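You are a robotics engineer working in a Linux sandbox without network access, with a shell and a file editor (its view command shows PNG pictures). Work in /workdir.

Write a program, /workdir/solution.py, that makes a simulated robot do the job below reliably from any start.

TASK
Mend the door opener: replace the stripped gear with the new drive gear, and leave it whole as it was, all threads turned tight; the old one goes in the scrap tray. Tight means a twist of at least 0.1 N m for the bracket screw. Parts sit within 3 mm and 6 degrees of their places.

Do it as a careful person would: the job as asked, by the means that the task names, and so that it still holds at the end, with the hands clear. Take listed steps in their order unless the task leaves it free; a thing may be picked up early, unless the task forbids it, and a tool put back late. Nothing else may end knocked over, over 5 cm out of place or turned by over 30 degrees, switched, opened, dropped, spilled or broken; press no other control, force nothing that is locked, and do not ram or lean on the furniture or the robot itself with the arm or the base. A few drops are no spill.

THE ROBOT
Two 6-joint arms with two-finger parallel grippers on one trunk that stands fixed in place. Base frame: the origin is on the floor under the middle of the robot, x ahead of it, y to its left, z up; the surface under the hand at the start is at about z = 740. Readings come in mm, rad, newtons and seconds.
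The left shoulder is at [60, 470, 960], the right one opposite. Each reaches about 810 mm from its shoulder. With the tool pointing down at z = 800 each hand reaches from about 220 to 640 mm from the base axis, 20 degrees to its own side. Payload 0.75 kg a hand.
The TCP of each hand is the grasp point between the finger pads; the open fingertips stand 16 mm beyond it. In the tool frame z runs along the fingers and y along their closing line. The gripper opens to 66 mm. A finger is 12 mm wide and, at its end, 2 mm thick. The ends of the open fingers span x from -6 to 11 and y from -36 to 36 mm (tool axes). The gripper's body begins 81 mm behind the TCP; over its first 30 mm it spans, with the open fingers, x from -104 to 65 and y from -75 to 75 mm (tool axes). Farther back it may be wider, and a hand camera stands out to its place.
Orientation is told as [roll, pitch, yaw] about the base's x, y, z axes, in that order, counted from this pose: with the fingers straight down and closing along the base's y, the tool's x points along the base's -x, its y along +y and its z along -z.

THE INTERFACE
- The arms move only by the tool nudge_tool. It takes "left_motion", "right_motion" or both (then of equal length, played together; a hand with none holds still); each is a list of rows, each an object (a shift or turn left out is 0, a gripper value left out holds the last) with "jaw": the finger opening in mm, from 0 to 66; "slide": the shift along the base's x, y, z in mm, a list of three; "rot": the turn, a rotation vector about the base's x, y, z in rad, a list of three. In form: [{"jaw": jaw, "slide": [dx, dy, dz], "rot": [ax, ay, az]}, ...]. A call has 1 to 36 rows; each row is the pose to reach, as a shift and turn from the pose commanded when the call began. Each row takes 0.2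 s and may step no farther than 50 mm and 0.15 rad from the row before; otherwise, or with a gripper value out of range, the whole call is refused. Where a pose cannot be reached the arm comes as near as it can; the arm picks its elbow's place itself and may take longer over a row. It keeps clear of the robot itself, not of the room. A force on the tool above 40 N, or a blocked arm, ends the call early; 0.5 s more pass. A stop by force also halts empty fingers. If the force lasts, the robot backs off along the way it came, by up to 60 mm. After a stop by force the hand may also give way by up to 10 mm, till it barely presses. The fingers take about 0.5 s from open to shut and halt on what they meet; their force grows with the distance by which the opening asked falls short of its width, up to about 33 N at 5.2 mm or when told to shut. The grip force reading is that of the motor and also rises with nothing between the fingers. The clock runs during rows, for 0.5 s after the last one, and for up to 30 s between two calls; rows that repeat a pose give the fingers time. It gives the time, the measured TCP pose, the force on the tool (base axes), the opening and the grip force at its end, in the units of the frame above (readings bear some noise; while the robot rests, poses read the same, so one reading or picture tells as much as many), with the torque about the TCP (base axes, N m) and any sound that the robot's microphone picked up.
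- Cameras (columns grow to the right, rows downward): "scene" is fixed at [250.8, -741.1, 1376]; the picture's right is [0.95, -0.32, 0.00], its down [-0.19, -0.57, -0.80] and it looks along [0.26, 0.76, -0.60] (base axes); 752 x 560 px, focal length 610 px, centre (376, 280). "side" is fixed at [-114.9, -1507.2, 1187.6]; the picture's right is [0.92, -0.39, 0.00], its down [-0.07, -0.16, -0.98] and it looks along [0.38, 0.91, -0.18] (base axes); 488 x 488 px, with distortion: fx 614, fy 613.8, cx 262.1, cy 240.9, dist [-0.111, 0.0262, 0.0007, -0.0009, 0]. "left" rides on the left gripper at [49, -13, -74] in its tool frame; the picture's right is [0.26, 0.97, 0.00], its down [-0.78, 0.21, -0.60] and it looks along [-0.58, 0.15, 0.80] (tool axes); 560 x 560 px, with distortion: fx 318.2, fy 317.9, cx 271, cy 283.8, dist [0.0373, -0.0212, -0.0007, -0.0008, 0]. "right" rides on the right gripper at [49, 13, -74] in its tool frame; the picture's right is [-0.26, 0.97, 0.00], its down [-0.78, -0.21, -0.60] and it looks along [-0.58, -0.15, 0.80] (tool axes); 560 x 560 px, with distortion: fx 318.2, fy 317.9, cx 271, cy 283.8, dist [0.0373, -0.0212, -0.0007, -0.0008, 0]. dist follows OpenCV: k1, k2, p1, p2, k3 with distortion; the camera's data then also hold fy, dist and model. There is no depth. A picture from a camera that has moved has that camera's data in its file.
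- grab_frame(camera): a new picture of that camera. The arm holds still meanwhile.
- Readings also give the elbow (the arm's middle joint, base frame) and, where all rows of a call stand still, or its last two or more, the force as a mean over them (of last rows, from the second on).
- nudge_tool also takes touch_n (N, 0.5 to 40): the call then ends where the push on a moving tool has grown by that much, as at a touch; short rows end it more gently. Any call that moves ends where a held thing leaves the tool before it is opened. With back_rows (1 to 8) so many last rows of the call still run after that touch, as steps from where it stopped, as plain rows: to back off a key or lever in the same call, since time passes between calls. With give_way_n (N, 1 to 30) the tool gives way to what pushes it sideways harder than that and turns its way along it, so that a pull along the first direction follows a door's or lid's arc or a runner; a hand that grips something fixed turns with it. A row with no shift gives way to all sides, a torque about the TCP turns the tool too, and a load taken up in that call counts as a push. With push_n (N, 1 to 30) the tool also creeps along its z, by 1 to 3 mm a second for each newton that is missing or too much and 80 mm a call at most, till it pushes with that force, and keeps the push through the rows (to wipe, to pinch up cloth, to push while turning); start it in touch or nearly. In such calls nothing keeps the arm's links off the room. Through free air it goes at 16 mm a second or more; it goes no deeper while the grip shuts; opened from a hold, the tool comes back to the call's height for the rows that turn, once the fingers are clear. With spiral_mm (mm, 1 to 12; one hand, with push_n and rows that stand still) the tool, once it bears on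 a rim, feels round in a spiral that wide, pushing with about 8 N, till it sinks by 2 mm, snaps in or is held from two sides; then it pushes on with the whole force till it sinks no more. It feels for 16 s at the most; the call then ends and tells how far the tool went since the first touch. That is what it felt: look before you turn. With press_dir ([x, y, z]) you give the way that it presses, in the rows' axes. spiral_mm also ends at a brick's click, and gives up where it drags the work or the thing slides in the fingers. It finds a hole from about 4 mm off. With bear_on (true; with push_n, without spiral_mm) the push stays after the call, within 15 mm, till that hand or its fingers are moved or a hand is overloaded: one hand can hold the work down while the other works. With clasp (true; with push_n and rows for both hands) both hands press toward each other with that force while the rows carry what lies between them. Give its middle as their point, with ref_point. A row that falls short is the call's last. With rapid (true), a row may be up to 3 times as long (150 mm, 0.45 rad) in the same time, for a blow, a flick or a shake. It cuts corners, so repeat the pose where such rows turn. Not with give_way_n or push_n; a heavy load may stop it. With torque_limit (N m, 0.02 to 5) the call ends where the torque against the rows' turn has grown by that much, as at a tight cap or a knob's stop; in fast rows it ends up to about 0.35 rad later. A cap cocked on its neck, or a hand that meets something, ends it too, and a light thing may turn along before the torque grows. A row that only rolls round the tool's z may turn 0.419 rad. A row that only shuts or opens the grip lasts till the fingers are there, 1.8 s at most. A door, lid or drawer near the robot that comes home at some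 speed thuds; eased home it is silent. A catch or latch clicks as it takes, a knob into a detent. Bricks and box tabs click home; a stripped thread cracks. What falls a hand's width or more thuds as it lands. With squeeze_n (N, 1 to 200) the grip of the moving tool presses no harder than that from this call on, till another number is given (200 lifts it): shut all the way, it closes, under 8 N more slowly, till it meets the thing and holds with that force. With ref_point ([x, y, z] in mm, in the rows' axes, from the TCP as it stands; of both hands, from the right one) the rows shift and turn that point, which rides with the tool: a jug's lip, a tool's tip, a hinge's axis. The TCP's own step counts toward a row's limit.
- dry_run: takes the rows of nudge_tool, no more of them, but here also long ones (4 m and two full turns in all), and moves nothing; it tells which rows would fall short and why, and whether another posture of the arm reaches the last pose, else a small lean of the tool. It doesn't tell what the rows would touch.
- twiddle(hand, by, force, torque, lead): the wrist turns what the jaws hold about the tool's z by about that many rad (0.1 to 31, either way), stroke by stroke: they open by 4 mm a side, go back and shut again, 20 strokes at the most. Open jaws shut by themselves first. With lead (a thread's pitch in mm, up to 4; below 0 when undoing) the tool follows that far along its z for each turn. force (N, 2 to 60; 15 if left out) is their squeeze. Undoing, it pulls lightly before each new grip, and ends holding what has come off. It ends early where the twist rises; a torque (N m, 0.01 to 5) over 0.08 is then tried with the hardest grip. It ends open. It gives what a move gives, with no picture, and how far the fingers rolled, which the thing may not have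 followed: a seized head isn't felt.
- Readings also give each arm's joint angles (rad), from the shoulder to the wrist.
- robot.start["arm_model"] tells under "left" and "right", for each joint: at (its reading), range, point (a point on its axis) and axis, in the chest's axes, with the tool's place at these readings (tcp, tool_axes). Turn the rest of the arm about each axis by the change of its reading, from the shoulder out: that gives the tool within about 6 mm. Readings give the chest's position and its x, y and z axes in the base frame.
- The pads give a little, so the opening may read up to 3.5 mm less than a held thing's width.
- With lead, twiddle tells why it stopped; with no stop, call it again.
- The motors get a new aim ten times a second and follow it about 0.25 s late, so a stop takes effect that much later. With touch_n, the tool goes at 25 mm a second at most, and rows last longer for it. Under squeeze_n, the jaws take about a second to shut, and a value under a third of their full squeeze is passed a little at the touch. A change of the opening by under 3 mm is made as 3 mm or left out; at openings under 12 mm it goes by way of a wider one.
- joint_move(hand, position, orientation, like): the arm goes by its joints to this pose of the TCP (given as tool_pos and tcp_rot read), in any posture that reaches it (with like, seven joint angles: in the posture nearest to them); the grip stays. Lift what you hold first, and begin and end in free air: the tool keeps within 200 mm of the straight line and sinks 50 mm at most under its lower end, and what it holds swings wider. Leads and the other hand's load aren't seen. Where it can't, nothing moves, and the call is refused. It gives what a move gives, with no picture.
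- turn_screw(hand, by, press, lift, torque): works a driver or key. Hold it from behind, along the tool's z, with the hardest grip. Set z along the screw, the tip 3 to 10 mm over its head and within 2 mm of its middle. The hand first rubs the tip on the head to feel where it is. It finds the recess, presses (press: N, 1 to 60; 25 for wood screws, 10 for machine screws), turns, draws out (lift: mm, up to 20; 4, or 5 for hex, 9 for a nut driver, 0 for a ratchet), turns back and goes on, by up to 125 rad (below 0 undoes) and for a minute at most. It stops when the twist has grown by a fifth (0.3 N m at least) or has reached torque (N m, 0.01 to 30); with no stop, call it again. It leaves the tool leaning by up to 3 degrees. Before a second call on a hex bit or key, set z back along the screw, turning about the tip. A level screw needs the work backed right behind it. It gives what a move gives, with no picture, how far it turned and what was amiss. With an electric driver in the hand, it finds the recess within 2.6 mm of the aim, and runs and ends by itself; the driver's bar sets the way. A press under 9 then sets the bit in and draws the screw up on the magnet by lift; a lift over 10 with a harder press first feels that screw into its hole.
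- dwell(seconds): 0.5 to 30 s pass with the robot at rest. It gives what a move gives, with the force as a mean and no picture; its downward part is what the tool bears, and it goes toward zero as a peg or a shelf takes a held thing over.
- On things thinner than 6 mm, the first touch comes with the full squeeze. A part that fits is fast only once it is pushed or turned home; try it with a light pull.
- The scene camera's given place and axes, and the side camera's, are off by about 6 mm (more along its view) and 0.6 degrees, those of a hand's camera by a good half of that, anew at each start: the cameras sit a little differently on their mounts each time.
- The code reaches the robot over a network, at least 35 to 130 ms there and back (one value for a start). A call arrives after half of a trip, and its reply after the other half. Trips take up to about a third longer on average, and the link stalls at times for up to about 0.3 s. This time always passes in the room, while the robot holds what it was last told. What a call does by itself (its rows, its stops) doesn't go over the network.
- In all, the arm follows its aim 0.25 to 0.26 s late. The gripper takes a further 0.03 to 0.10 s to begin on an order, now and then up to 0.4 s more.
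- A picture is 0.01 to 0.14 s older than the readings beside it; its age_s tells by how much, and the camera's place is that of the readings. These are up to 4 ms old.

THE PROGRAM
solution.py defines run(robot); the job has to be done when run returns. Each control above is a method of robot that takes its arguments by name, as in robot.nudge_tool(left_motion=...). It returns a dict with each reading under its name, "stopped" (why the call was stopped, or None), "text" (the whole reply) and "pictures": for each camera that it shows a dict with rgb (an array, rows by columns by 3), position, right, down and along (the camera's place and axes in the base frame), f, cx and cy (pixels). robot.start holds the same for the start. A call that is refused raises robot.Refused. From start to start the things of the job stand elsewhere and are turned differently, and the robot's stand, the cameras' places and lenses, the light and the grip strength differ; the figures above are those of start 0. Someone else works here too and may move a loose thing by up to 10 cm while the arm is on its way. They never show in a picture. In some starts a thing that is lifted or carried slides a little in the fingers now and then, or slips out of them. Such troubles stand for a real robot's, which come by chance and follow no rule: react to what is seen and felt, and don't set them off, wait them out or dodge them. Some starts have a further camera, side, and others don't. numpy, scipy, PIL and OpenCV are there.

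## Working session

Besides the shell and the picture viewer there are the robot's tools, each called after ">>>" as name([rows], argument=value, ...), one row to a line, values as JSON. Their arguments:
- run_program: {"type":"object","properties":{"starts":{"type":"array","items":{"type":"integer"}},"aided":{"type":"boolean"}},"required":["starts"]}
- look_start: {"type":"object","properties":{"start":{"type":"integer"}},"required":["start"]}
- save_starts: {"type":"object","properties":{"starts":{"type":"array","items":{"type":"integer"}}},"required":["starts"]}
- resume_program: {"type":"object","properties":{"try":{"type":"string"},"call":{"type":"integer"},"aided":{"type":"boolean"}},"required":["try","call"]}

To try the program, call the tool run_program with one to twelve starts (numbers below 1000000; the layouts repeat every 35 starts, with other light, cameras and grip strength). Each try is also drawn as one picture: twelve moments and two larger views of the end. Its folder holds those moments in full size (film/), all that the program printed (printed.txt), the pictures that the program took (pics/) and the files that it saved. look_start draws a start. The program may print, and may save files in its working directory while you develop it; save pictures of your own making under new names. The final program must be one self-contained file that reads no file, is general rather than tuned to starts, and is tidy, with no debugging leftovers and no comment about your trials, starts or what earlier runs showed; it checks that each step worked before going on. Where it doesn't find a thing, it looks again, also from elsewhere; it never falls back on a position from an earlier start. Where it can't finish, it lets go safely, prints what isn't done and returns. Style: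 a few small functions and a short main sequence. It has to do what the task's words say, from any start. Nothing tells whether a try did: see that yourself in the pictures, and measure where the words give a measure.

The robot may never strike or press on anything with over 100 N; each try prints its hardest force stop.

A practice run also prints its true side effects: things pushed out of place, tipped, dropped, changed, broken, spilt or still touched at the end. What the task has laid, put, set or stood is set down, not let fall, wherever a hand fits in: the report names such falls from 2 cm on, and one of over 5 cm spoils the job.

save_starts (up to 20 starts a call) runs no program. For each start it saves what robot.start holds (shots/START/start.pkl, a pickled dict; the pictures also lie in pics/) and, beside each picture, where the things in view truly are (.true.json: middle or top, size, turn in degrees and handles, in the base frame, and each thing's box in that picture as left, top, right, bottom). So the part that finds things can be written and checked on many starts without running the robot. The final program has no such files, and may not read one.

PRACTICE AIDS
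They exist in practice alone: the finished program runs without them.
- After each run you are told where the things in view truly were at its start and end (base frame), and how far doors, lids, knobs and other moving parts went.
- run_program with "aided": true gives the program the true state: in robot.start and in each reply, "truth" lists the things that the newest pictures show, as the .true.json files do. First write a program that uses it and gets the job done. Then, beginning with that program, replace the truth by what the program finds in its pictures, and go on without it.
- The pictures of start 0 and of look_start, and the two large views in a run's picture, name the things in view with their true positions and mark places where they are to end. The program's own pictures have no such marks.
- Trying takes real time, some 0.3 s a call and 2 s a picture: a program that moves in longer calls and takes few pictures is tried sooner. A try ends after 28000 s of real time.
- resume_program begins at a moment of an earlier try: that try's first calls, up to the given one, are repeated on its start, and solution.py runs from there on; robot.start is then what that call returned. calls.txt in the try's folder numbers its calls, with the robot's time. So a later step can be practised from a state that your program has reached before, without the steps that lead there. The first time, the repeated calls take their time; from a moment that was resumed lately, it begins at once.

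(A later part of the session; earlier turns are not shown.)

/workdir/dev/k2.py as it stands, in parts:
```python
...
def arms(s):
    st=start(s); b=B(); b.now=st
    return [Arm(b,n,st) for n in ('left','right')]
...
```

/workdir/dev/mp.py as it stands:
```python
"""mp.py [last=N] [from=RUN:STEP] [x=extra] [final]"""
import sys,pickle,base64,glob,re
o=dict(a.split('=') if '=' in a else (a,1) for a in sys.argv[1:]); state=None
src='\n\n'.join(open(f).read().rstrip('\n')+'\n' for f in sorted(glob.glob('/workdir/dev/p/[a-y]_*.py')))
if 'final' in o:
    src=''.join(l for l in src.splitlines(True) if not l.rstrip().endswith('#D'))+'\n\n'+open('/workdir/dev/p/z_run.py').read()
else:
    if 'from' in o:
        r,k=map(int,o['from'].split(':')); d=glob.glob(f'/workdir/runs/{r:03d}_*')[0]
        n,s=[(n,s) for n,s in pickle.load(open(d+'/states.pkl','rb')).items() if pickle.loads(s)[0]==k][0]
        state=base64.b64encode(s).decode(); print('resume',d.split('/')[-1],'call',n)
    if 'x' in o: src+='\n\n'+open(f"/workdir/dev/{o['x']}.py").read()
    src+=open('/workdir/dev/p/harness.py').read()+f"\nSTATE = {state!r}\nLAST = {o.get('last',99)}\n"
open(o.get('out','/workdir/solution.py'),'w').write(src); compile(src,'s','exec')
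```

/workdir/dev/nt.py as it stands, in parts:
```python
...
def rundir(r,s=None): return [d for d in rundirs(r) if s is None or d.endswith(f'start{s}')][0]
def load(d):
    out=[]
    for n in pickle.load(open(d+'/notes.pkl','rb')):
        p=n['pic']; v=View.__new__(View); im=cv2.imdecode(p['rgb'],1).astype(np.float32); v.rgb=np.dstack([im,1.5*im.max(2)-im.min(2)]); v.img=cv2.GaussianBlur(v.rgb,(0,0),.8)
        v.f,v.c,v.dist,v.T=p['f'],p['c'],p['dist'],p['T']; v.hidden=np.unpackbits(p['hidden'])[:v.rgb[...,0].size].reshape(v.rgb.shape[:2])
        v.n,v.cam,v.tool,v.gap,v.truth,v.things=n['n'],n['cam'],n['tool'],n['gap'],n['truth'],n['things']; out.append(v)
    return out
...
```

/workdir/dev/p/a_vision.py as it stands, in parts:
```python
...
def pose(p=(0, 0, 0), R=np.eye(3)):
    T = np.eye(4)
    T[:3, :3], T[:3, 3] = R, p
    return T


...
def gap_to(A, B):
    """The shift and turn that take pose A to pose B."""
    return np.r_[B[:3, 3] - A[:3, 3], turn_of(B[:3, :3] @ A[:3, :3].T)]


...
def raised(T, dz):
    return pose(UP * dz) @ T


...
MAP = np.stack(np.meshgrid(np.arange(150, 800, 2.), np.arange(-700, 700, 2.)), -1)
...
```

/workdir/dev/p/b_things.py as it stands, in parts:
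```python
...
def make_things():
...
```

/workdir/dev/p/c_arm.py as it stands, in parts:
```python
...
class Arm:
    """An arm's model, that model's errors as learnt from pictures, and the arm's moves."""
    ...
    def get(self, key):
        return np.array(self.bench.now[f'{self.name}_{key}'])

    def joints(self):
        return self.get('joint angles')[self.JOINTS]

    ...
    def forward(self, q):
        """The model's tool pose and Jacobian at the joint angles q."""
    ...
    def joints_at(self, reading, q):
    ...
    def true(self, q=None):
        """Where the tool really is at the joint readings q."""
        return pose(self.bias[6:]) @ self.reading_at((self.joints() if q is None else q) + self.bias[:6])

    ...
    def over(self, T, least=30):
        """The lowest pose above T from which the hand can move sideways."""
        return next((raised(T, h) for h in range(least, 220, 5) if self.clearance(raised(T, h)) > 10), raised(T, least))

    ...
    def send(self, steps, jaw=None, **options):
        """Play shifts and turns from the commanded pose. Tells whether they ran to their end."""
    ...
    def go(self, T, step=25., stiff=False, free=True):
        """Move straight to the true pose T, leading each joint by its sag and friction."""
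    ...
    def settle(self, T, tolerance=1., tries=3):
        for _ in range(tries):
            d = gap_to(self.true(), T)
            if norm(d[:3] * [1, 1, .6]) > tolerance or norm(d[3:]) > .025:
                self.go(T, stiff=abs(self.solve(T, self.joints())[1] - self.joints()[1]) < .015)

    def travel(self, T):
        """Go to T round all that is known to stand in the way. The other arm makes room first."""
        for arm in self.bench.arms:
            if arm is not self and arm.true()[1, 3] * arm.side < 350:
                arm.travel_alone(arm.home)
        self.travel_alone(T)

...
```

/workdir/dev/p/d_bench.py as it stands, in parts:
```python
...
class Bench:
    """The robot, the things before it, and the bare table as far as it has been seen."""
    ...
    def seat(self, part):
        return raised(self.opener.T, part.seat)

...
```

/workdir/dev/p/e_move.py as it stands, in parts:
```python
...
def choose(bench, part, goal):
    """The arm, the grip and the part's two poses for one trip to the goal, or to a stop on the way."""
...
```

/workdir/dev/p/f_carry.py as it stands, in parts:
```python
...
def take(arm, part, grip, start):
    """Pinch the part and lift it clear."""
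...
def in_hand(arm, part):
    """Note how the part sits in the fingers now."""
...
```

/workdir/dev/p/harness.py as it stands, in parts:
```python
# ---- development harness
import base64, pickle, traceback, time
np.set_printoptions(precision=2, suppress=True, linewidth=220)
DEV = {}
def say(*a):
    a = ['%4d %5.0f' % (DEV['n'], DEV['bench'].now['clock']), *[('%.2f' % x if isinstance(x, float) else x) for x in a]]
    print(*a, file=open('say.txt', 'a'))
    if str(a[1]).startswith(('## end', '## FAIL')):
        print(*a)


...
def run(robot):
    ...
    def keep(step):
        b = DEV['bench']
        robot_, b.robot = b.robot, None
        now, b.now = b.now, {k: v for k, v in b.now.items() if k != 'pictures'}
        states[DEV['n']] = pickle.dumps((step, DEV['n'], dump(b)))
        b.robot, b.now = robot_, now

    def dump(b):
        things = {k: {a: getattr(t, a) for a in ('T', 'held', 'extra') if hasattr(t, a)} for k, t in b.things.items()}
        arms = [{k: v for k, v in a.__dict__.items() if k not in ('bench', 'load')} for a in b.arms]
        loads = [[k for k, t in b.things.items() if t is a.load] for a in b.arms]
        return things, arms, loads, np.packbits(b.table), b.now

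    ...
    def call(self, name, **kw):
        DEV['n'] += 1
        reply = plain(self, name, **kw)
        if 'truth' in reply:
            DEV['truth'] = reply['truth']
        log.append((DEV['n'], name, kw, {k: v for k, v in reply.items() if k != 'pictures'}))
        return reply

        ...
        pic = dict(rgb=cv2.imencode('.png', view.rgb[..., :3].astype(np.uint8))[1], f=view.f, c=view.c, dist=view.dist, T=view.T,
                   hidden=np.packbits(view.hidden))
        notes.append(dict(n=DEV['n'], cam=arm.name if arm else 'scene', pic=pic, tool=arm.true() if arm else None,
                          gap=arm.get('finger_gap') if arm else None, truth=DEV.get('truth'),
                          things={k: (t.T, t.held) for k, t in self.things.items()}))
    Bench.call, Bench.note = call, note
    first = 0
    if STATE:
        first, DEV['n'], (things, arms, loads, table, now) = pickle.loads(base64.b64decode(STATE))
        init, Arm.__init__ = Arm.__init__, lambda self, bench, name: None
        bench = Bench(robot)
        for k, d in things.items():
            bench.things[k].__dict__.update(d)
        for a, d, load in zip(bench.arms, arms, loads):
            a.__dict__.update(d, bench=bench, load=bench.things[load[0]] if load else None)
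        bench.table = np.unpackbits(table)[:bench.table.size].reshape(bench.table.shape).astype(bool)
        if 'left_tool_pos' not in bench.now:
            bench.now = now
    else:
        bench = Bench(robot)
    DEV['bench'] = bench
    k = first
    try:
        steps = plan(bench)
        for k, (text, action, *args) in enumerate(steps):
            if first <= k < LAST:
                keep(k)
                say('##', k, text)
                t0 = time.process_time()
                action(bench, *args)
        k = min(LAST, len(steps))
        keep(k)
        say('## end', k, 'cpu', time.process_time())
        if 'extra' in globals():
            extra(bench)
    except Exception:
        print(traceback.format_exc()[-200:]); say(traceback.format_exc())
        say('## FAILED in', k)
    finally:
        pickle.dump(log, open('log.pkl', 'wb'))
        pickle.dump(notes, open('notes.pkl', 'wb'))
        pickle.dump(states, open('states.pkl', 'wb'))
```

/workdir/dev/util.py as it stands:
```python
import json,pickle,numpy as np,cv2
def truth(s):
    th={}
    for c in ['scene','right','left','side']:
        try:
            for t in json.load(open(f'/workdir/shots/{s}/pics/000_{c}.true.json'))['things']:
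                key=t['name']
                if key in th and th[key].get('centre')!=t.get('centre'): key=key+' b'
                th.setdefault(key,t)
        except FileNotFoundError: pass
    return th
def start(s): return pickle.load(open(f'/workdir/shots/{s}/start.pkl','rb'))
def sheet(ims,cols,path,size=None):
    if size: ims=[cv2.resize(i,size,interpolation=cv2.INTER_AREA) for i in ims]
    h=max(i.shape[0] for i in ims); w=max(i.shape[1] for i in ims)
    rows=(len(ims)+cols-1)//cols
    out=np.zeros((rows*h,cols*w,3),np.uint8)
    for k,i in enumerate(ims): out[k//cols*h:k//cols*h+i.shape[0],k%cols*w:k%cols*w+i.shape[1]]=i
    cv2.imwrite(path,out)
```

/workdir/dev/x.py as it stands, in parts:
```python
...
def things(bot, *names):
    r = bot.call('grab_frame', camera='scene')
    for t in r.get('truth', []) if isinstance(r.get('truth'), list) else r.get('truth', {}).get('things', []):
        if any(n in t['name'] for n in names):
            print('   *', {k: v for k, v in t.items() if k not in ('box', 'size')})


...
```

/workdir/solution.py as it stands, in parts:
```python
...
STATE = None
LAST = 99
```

```bash
cd /workdir/dev; python3 - <<'E'
s=open('p/harness.py').read()
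s=s.replace("""        states[DEV['n']] = pickle.dumps((step, DEV['n'], dump(b)))
""","""        if step >= 0 or DEV['n'] not in states:
            states[DEV['n']] = zlib.compress(pickle.dumps((step, DEV['n'], dump(b))))
""").replace("import base64,","import zlib, base64,").replace("pickle.loads(base64.b64decode(STATE))","pickle.loads(zlib.decompress(base64.b64decode(STATE)))")
s=s.replace("""        DEV['n'] += 1
""","""        keep(-1)
        DEV['n'] += 1
""").replace("if first <= k < LAST:","if 0 <= first <= k < LAST:").replace("{k: v for k, v in b.now.items() if k != 'pictures'}","{k: v for k, v in b.now.items() if k not in ('pictures', 'truth', 'text', 'arm_model')}")
s=s.replace("        keep(k)\n        say('## end'","        if first >= 0: keep(k)\n        say('## end'")
open('p/harness.py','w').write(s)
s=open('mp.py').read()
s=s.replace("""r,k=map(int,o['from'].split(':')); d=glob.glob(f'/workdir/runs/{r:03d}_*')[0]""","""r,st,k=o['from'].split(':'); d=glob.glob(f'/workdir/runs/{int(r):03d}_start{st}')[0]""")
s=s.replace("if pickle.loads(s)[0]==k][0]","if (n==int(k[1:]) if k[0]=='c' else pickle.loads(zlib.decompress(s))[0]==int(k))][0]").replace("import sys,","import zlib,sys,").replace("from=RUN:STEP","from=RUN:START:STEP|cCALL")
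s=s.replace("state=base64.b64encode(s).decode();","state=base64.b64encode(s if k[0]!='c' else zlib.compress(pickle.dumps((-1,*pickle.loads(zlib.decompress(s))[1:])))).decode();")
open('mp.py','w').write(s)
# convert the old states
import pickle,zlib
p='/workdir/runs/037_start26/states.pkl'; S=pickle.load(open(p,'rb')); pickle.dump({k:zlib.compress(v) for k,v in S.items()},open(p,'wb'))
E
cat > x1.py <<'E'
def extra(b):
    part = b.sprocket
    arm, grip, start, end = choose(b, part, b.seat(part))
    take(arm, part, grip, start)
    arm.travel(arm.over(end @ grip))
    for trial, off in enumerate([(0, 0), (0, 0), (1.5, -1.5), (-1.5, 1.5), (2, 2)]):
        in_hand(arm, part)
        hand = pose(end[:3, 3] + [*off, 0] - (end @ grip @ part.held)[:3, 3]) @ end @ grip
        arm.settle(arm.over(hand))
        say('over', off, gap_to(arm.over(hand), arm.true())[:3])
        arm.go(raised(hand, 2), 5, free=False)
        for k in range(10):
            d = gap_to(arm.true(), hand); F = arm.get('ft_force')
            say('   ', -d[:3], F)
            if d[2] > -2: break
            push = np.r_[1.5 * d[:2], -3 if F[2] < 10 else 0, 0, 0, 0]
            arm.send([push] * 2)
        arm.go(raised(arm.over(hand), 4), 6, free=False)
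E
python3 mp.py from=37:26:3 last=0 x=x1
```

```text
resume 037_start26 call 62
```

>>> resume_program(try="037_start26", call=62, aided=true)

```text
start 26: the program ran to its end; ended at 184 s after 57 calls; force stops 0; side effects: opn sprocket is still touched; picture: runs/038_start26/film.png
truly, at the start (base frame, mm): new drive gear middle [585.0, 292.0, 755.0], turned 28.0 degrees; bearing bracket middle [450.0, 10.0, 818.0], turned -90.0 degrees; chain sprocket middle [450.0, 10.0, 833.0], turned -90.0 degrees; bracket screw middle [450.0, 68.0, 811.0], turned -90.0 degrees; bracket screw middle [450.0, -48.0, 811.0], turned -90.0 degrees; shaft cap middle [450.0, 10.0, 851.0], turned -90.0 degrees; stripped gear middle [450.0, 10.0, 789.0], turned -90.0 degrees; scrap tray inside top [578.0, -189.0, 744.0], turned -7.0 degrees; cross screwdriver middle [398.0, -365.0, 848.0], turned -110.0 degrees; screw block middle [397.0, -301.0, 775.0], turned -92.0 degrees; scrap tray middle [578.0, -189.0, 754.0], turned -97.0 degrees
truly, at the end (base frame, mm): new drive gear middle [585.0, 292.0, 755.0], turned 28.0 degrees; bearing bracket middle [450.0, 10.0, 818.0], turned -90.0 degrees; chain sprocket middle [451.0, 13.0, 881.0], turned -86.0 degrees; bracket screw middle [450.0, 68.0, 811.0], turned -90.0 degrees; bracket screw middle [450.0, -48.0, 811.0], turned -90.0 degrees; shaft cap middle [335.0, 12.0, 748.0], turned -99.0 degrees; stripped gear middle [450.0, 10.0, 789.0], turned -90.0 degrees; scrap tray inside top [578.0, -189.0, 744.0], turned -7.0 degrees; cross screwdriver middle [398.0, -365.0, 848.0], turned -110.0 degrees; scrap tray middle [578.0, -189.0, 754.0], turned -97.0 degrees; screw block middle [397.0,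 -301.0, 775.0], turned -92.0 degrees; leaflet middle [798.0, 72.0, 873.0], turned -101.0 degrees
  62   100 ## end 0 cpu 0.38
```

```bash
cd /workdir/runs; cat 038_start26/say.txt | cut -c1-170 | grep -v -e route -e locate
```

```text
  62   100 ## end 0 cpu 0.38
  62   100 choose sprocket left cost 14.00 tilt 8.02 [(array([307., -63., 739.]), np.float64(-0.0), 49), (array([447.,  18., 825.]), np.float64(0.0), 46)]
  65   102 spot sprocket [-0.21 -0.    0.38] [0.08 0.32 0.  ] 0.74
  65   102    * chain sprocket [311.0, -73.0, 748.0] -105.00 0
  68   108 pinched sprocket [-0.18  0.65  0.29] 22.1 [-4.9 10.7  1.4]
  73   116 in hand sprocket [-0.33 -0.06  0.19] [ 0.01  1.68 -0.  ] 0.77 at [448.54  16.25 868.88] 22.1
  73   116    * chain sprocket [452.0, 9.0, 877.0] -88.00 0
  76   120 over (0, 0) [-0.09 -0.17 -1.82]
  77   123     [ 0.11 -0.26 12.8 ] [-2.9  3.4  8.2]
  78   124     [ 0.15 -0.13 10.63] [-0.2 -0.8  9.9]
  79   125     [-0.14  0.1   7.63] [-2.6  0.8  8. ]
  80   126     [-0.35  0.32  2.78] [-3.2  3.3  6. ]
  81   127     [-0.14  0.22  0.79] [-2.   2.6  6.4]
  83   130 in hand sprocket [ 0.74  0.1  -0.31] [-0.16  1.83  0.03] 0.79 at [445.21  19.38 871.05] 22.1
  83   130    * chain sprocket [449.0, 12.0, 879.0] -87.00 5
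  85   133 over (0, 0) [-0.22  0.5  -0.47]
  86   136     [ 1.91 -2.37 18.96] [ 1.2  0.2 15. ]
  87   137     [ 1.6  -1.47 19.11] [ 6.5 -8.8 14.1]
  88   138     [ 1.3  -1.16 19.11] [ 11.  -12.6  11.6]
  89   140     [ 1.09 -0.89 19.08] [  9.1 -10.    9. ]
  90   141     [ 0.9  -0.59 18.93] [ 15.6 -18.1  11.1]
  91   142     [-1.91  3.16 12.55] [ 12.6 -14.3   4.1]
  92   143     [-1.79  2.6   3.89] [-0.8  2.6  1.2]
  93   144     [-1.69  2.08 -1.17] [-7.7  9.1  4.2]
  95   147 in hand sprocket [-1.   -0.06 -0.96] [ 0.38 -0.88 -0.07] 0.80 at [445.23  18.03 871.98] 22.1
  95   147    * chain sprocket [449.0, 10.0, 881.0] -86.00 2
  98   150 over (1.5, -1.5) [-0.93 -0.02 -0.9 ]
  99   154     [ 3.78 -4.39 24.06] [ 2.9 -3.  18.5]
 100   155     [ 0.77 -0.84 24.09] [ 8.9 -9.5 16.4]
 101   156     [-1.83  2.12 15.3 ] [  9.3 -10.5  11.6]
 102   157     [-1.62  1.88 15.03] [-7.8  7.4  9.3]
 103   158     [-1.42  1.17 14.73] [-12.9  15.5  15.6]
 104   159     [-0.92  0.94 13.7 ] [-17.1  20.6  16.3]
 105   160     [-1.1   0.82  0.37] [-14.9  17.4   4.5]
 107   163 in hand sprocket [ 0.33  0.22 -1.09] [-0.46 -0.83  0.08] 0.71 at [446.91  17.34 876.23] 22.1
 107   163    * chain sprocket [450.0, 10.0, 886.0] -86.00 4
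 108   165 over (-1.5, 1.5) [-0.05  0.41 -0.18]
 109   168     [ 1.17 -0.62  4.58] [ 3.  -3.   2.5]
 110   169     [ 0.77 -0.18 -0.51] [ 7.9 -9.3  4. ]
 112   172 in hand sprocket [ 0.12 -0.26 -0.52] [ 0.4   0.13 -0.07] 0.76 at [444.55  17.67 876.07] 22.1
 112   172    * chain sprocket [448.0, 10.0, 885.0] -86.00 3
 113   174 over (2, 2) [-0.4  -0.44  0.21]
 114   177     [-1.85 -2.09 10.47] [-2.2  1.8  7.7]
 115   178     [-1.75 -2.    9.67] [-3.5  1.8 12.4]
 116   179     [-2.11 -1.76  4.8 ] [-0.1 -2.4  4.7]
 117   180     [-1.91 -1.83  2.7 ] [-2.9  0.3  5.1]
 118   181     [-1.78 -1.98  0.23] [-2.5 -1.9  8. ]
```

```bash
cd /workdir/dev; cat >> nt.py <<'E'
import zlib
def benches(d):
    """per call: a bench with its state"""
    for n,s in sorted(pickle.load(open(d+'/states.pkl','rb')).items()):
        _,_,(things,arms,loads,table,now)=pickle.loads(zlib.decompress(s))
        b=Bench.__new__(Bench); b.things=make_things(); b.__dict__.update(b.things); b.now=now; b.arms=[]
        for k,dd in things.items(): b.things[k].__dict__.update(dd)
        for dd,l in zip(arms,loads):
            a=Arm.__new__(Arm); a.__dict__.update(dd,bench=b,load=b.things[l[0]] if l else None); b.arms.append(a)
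        b.left,b.right=b.arms; b.table=np.unpackbits(table)[:MAP[...,0].size].reshape(MAP.shape[:2]).astype(bool)
        yield n,b
E
python3 - <<'E'
from nt import *
R=[]
for n,b in benches(rundir(38,26)):
    a=b.left; q=a.joints(); off=q-a.joints_at(a.aim,q); J=a.forward(q)[1]; tau=J.T@np.r_[a.get('ft_force')/1000,a.get('moment')]
    R.append(np.r_[off,tau])
R=np.array(R)
for j in range(6):
    p=np.polyfit(R[:,6+j],R[:,j],1); print(j,'c %.4f rad/Nm'%p[0],'sag %.4f'%p[1],'res %.4f'%np.std(np.polyval(p,R[:,6+j])-R[:,j]),'tau sd %.2f'%R[:,6+j].std())
E
```

```text
0 c 0.0095 rad/Nm sag 0.0008 res 0.0044 tau sd 0.47
1 c 0.0031 rad/Nm sag 0.0196 res 0.0111 tau sd 3.88
2 c 0.0035 rad/Nm sag 0.0100 res 0.0100 tau sd 3.10
3 c 0.0047 rad/Nm sag -0.0008 res 0.0020 tau sd 0.15
4 c 0.0021 rad/Nm sag 0.0011 res 0.0098 tau sd 2.06
5 c -0.0179 rad/Nm sag 0.0003 res 0.0025 tau sd 0.02
```

```bash
cd /workdir/dev; wc -l p/*; cat p/a_vision.py
```

```text
  285 p/a_vision.py
   79 p/b_things.py
  260 p/c_arm.py
   97 p/d_bench.py
   67 p/e_move.py
   92 p/f_carry.py
   95 p/harness.py
   19 p/y_main.py
  994 total
"""Replace the stripped drive gear of the door opener.

Lengths are in mm, angles in rad, poses are 4 x 4 matrices in the base frame.
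"""
import copy
import itertools

import cv2
import numpy as np
from numpy.linalg import inv, norm
from scipy.spatial.transform import Rotation

TABLE = 740
UP = np.array([0., 0, 1])
DOWN = np.diag([-1., 1., -1.])


class Failed(Exception):
    """A step did not work."""


# ---------------------------------------------------------------- poses

def turn(v):
    return Rotation.from_rotvec(v).as_matrix()


def turn_of(R):
    return Rotation.from_matrix(R).as_rotvec()


def pose(p=(0, 0, 0), R=np.eye(3)):
    T = np.eye(4)
    T[:3, :3], T[:3, 3] = R, p
    return T


def apply(T, P):
    return np.asarray(P, float) @ T[:3, :3].T + T[:3, 3]


def gap_to(A, B):
    """The shift and turn that take pose A to pose B."""
    return np.r_[B[:3, 3] - A[:3, 3], turn_of(B[:3, :3] @ A[:3, :3].T)]


def moved(T, d):
    return pose(T[:3, 3] + d[:3], turn(d[3:]) @ T[:3, :3])


def raised(T, dz):
    return pose(UP * dz) @ T


def heading(v):
    return np.arctan2(v[1], v[0])


def lean(T):
    return np.arccos(min(abs(T[2, 2]), 1))


def level(p, yaw=0.):
    return pose(p, turn(UP * yaw))


def flat(T):
    return level(T[:3, 3], heading(T[:, 0]))


def pointing(yaw, tilt=0.):
    """Axes of a hand that points down, tilted toward the heading yaw."""
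    return turn(UP * yaw) @ turn([0, -tilt, 0]) @ DOWN


def first(option):
    return option[0]


def spread(*sigma):
    return np.diag(np.square(np.array(sigma, float)))


# ---------------------------------------------------------------- pictures

MAP = np.stack(np.meshgrid(np.arange(150, 800, 2.), np.arange(-700, 700, 2.)), -1)


class View:
    """A picture (red, green, blue, and how far it is from dark grey) with the pose of its camera."""

    def __init__(self, picture, T=None):
        rgb = np.asarray(picture['rgb'], np.float32)
        self.rgb = np.dstack([rgb, 1.5 * rgb.max(2) - rgb.min(2)])
        self.img = cv2.GaussianBlur(self.rgb, (0, 0), .8)
        self.f = np.array([picture['f'], picture.get('fy', picture['f'])])
        self.c = np.array([picture['cx'], picture['cy']]) - .5
        self.dist = np.array(picture.get('dist', np.zeros(5)), float)
        axes = turn(turn_of(np.array([picture['right'], picture['down'], picture['along']]).T))
        self.T = pose(picture['position'], axes) if T is None else T
        self.hidden = np.zeros(self.rgb.shape[:2], np.uint8)

    def coarser(self, p, grain):
        """This view with pixels of at least grain mm at the point p."""
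        size = min(round(len(self.rgb) * norm(p - self.T[:3, 3]) / self.f[0] / grain), len(self.rgb))
        view, k = copy.copy(self), size / len(self.rgb)
        view.rgb, view.hidden = (cv2.resize(a, None, fx=k, fy=k, interpolation=cv2.INTER_AREA)
                                 for a in (self.rgb, self.hidden))
        view.img, view.f, view.c = cv2.GaussianBlur(view.rgb, (0, 0), 1.), self.f * k, (self.c + .5) * k - .5
        return view

    def project(self, P):
        q = (P - self.T[:3, 3]) @ self.T[:3, :3]
        x, y = np.moveaxis(q[..., :2] / np.maximum(q[..., 2:], 1.), -1, 0)
        k1, k2, p1, p2, _ = self.dist
        r = np.minimum(x * x + y * y, 2.)
        g = 1 + k1 * r + k2 * r * r
        return self.c + self.f * np.stack([x * g + 2 * p1 * x * y + p2 * (r + 2 * x * x),
                                           y * g + 2 * p2 * x * y + p1 * (r + 2 * y * y)], -1)

    def ray(self, u):
        K = np.array([[self.f[0], 0, self.c[0]], [0, self.f[1], self.c[1]], [0, 0, 1]])
        d = self.T[:3, :3] @ np.r_[cv2.undistortPoints(np.array([[u]], float), K, self.dist).ravel(), 1]
        return d / norm(d)

    def colour(self, u):
        m = np.asarray(u, np.float32)
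        return cv2.remap(self.img, m[..., 0], m[..., 1], cv2.INTER_LINEAR, borderMode=cv2.BORDER_REPLICATE)

    def shows(self, u):
        h, w = self.hidden.shape
        x, y = np.clip(u[..., 0], 0, w - 1).astype(int), np.clip(u[..., 1], 0, h - 1).astype(int)
        return (x > 2) & (x < w - 3) & (y > 2) & (y < h - 3) & (self.hidden[y, x] == 0)

    def hide(self, P):
        hull = cv2.convexHull(np.clip(self.project(P), -3000, 3000).astype(np.int32))
        cv2.fillConvexPoly(self.hidden, hull, 1)
        cv2.polylines(self.hidden, [hull], True, 1, 9)

    def plan(self, z):
        """Red, green and blue on the map's cells at the height z; zero where nothing is seen."""
        u = self.project(np.dstack([MAP, np.full(MAP.shape[:2], z)]))
        return np.moveaxis(self.colour(u)[..., :3] * self.shows(u)[..., None], -1, 0)

    def patches(self, colour, z, size, bridge=6):
        """Level poses of the patches of a colour that measure about size at the height z."""
        mask = cv2.morphologyEx(colour(*self.plan(z)).astype(np.uint8), cv2.MORPH_OPEN, np.ones((3, 3)))
        mask = cv2.morphologyEx(mask, cv2.MORPH_CLOSE, np.ones((bridge // 2, bridge // 2)))
        for contour in cv2.findContours(mask, cv2.RETR_EXTERNAL, cv2.CHAIN_APPROX_SIMPLE)[0]:
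            middle, sides, angle = cv2.minAreaRect(MAP[contour[:, 0, 1], contour[:, 0, 0]].astype(np.float32))
            ratio = np.sort(sides) / np.sort(size)
            if ratio.min() > .55 and ratio.max() < 1.9:
                yield level([*middle, z], np.radians(angle + 90 * (sides[0] > sides[1])))


def red(r, g, b):
    return r > 2.1 * g + 5


def blue(r, g, b):
    return b > 1.25 * r + 8


def yellow(r, g, b):
    return (g > .76 * r) & (b < .55 * g) & (r > 80)


def brown(r, g, b):
    return (r > 1.15 * g) & (r < 1.9 * g) & (g > 1.1 * b) & (r > 35)


def white(r, g, b):
    return (b > .55 * r) & (b > 1.7 * np.median(b[brown(r, g, b)]))


def grey(r, g, b):
    return (r < 1.25 * b) & (b < 1.25 * r) & ~white(r, g, b)


# ---------------------------------------------------------------- outlines
# One row for each sample of an edge: point, tangent, outward direction, the colour that the inside
# has more of, and the height of the wall below the edge.

BLUE, RED, WOOD, PALE = np.array([[-1, 0, 1, 0], [1, -1, 0, 0], [.8, .4, -.7, 0], [.7, .5, -.4, 0]])
WHITE, LIGHT, DARK = np.array([[0, .3, .7, 0], [.33, .33, .33, 0], [0, 0, 0, -1]])


def line(a, b, out, cue, wall=0., step=5.):
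    a, b = np.array(a, float), np.array(b, float)
    n = max(2, int(norm(b - a) / step))
    return np.hstack([a + np.outer((np.arange(n) + .5) / n, b - a),
                      np.tile(np.r_[(b - a) / norm(b - a), out, cue, wall], (n, 1))])


def ring(r, z, cue, wall=0., n=24, at=(0, 0)):
    a = np.arange(n) * 2 * np.pi / n
    out = np.stack([np.cos(a), np.sin(a), 0 * a], 1)
    return np.hstack([out * r + [*at, z], np.cross(UP, out), out, np.tile(np.r_[cue, wall], (n, 1))])


def oblong(x, y, z, cue, wall=0., corner=0., step=5.):
    return np.vstack([line((s * x, corner - y, z), (s * x, y - corner, z), (s, 0, 0), cue, wall, step) for s in (-1, 1)]
                     + [line((corner - x, s * y, z), (x - corner, s * y, z), (0, s, 0), cue, wall, step) for s in (-1, 1)])


def toothed(root, tip, count, z, cue, wall):
    a = (np.arange(count)[:, None] + [-.375, -.15, .15, .375]).ravel() * 2 * np.pi / count
    P = np.c_[np.c_[np.cos(a), np.sin(a)] * np.tile([root, tip, tip, root], count)[:, None], np.full(len(a), z)]
    return np.vstack([line(p, q, np.cross(q - p, UP) / norm(q - p), cue, wall) for p, q in zip(P, np.roll(P, -1, 0))])


def placed(E, T):
    return np.hstack([apply(T, E[:, :3]), E[:, 3:6] @ T[:3, :3].T, E[:, 6:9] @ T[:3, :3].T, E[:, 9:]])


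def lay(view, E, T):
    """The points of the outline E that bound it in this view, their pixels and outward normals."""
    P = E[:, :3].copy()
    P[:, 2] -= E[:, 13] * (np.sum((apply(inv(T), view.T[:3, 3]) - P) * E[:, 6:9], 1) > 0)
    u, along, out = (view.project(apply(T, P + d)) for d in (0, E[:, 3:6] * .1, E[:, 6:9] * .1))
    n = (along - u)[:, ::-1] * [1, -1]
    return P, u, n * (np.sign(np.sum(n * (out - u), 1)) / (norm(n, axis=1) + 1e-9))[:, None]


def match(view, E, u, n, reach, least):
    """How far along its normal each sample meets a fitting edge, and how clear that is."""
    d = np.arange(-reach - 2, reach + 2.01, .5)
    probe = u[:, None] + d[:, None] * n[:, None]
    side = (n[:, ::-1] * [1, -1])[:, None]
    c = sum(np.einsum('ndk,nk->nd', view.colour(probe + k * side), E[:, 9:13]) for k in (-1.5, 0, 1.5)) / 3
    s = (c[:, :-6] - c[:, 6:]) * view.shows(probe[:, 3:-3])
    a, b, c, d = s[:, :-2], s[:, 1:-1], s[:, 2:], d[4:-4]
    peak = (b >= a) & (b >= c) & (a > 0) & (c > 0) & (b > least)
    best = np.arange(len(s)), np.argmax(peak * b * np.exp(-.35 * (d / reach) ** 2), 1)
    a, b, c = a[best], b[best], c[best]
    return d[best[1]] + .25 * (a - c) / np.minimum(a - 2 * b + c, -1e-6), peak[best] * np.minimum(b / (3 * least), 1)


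def fit(view, E, expected, pivot, doubt, guess=None, reaches=(10, 7, 5, 3, 2, 2), least=7):
    """Fit an outline's pose to a view. Gives the pose, the share that matches, and the doubt left."""
    T = expected if guess is None else guess
    local, prior = apply(inv(expected), pivot), inv(doubt)
    for reach in reaches:
        P, u, n = lay(view, E, T)
        seen = view.shows(u)
        if seen.sum() < max(6, .15 * len(E)):
            return expected, 0., doubt
        P, u, n = P[seen], u[seen], n[seen]
        off, w = match(view, E[seen], u, n, reach, least)
        goal = u + off[:, None] * n
        for scale in (reach / 2, reach / 3, reach / 4):
            X, c = apply(T, P), apply(T, local)
            u = view.project(X)
            r = np.sum((goal - u) * n, 1)
            g = np.stack([np.sum((view.project(X + e * .1) - u) * n, 1) * 10 for e in np.eye(3)], 1)
            J, W = np.hstack([g, np.cross(X - c, g)]), .5 * w / (1 + (r / max(scale, .6)) ** 2) ** 2
            H = J.T @ (J * W[:, None]) + prior
            d = np.linalg.solve(H, J.T @ (W * r) - prior @ np.r_[c - pivot, gap_to(expected, T)[3:]])
            T = pose(c + d[:3], turn(d[3:])) @ pose(-c) @ T
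    return T, np.average((w > 0) & (abs(r) < 1.2), weights=1 / (((n @ n.T) ** 8).sum(1) + 10)), inv(H)


def sweep(view, E, T, span, step=3, count=3):
    """The likeliest poses among those that T gives when it is swung about the camera."""
    _, u, n = lay(view, E, T)
    seen = view.shows(u)
    if seen.sum() < 6:
        return [T]
    g = np.arange(-span, span + 1, step)
    shifts = np.stack(np.meshgrid(g, g), -1).reshape(-1, 1, 2)
    at = u + shifts
    s = np.einsum('snk,nk->sn', view.colour(at - 4 * n) - view.colour(at + 4 * n), E[:, 9:13])
    score = (np.clip(s, -15, 40) * view.shows(at) / (((n @ n.T) ** 8 * seen).sum(1) + 10)).sum(1)
    middle, eye, poses = u[seen].mean(0), view.T[:3, 3], []
    for _ in range(count):
        best = shifts[np.argmax(score), 0]
        score[norm(shifts[:, 0] - best, axis=1) < 9] = -np.inf
        poses.append(pose(eye, turn(np.cross(view.ray(middle), view.ray(middle + best)))) @ pose(-eye) @ T)
    return poses


def best_fit(fits):
    return max(fits, key=lambda f: f[1], default=(None, 0.))
```

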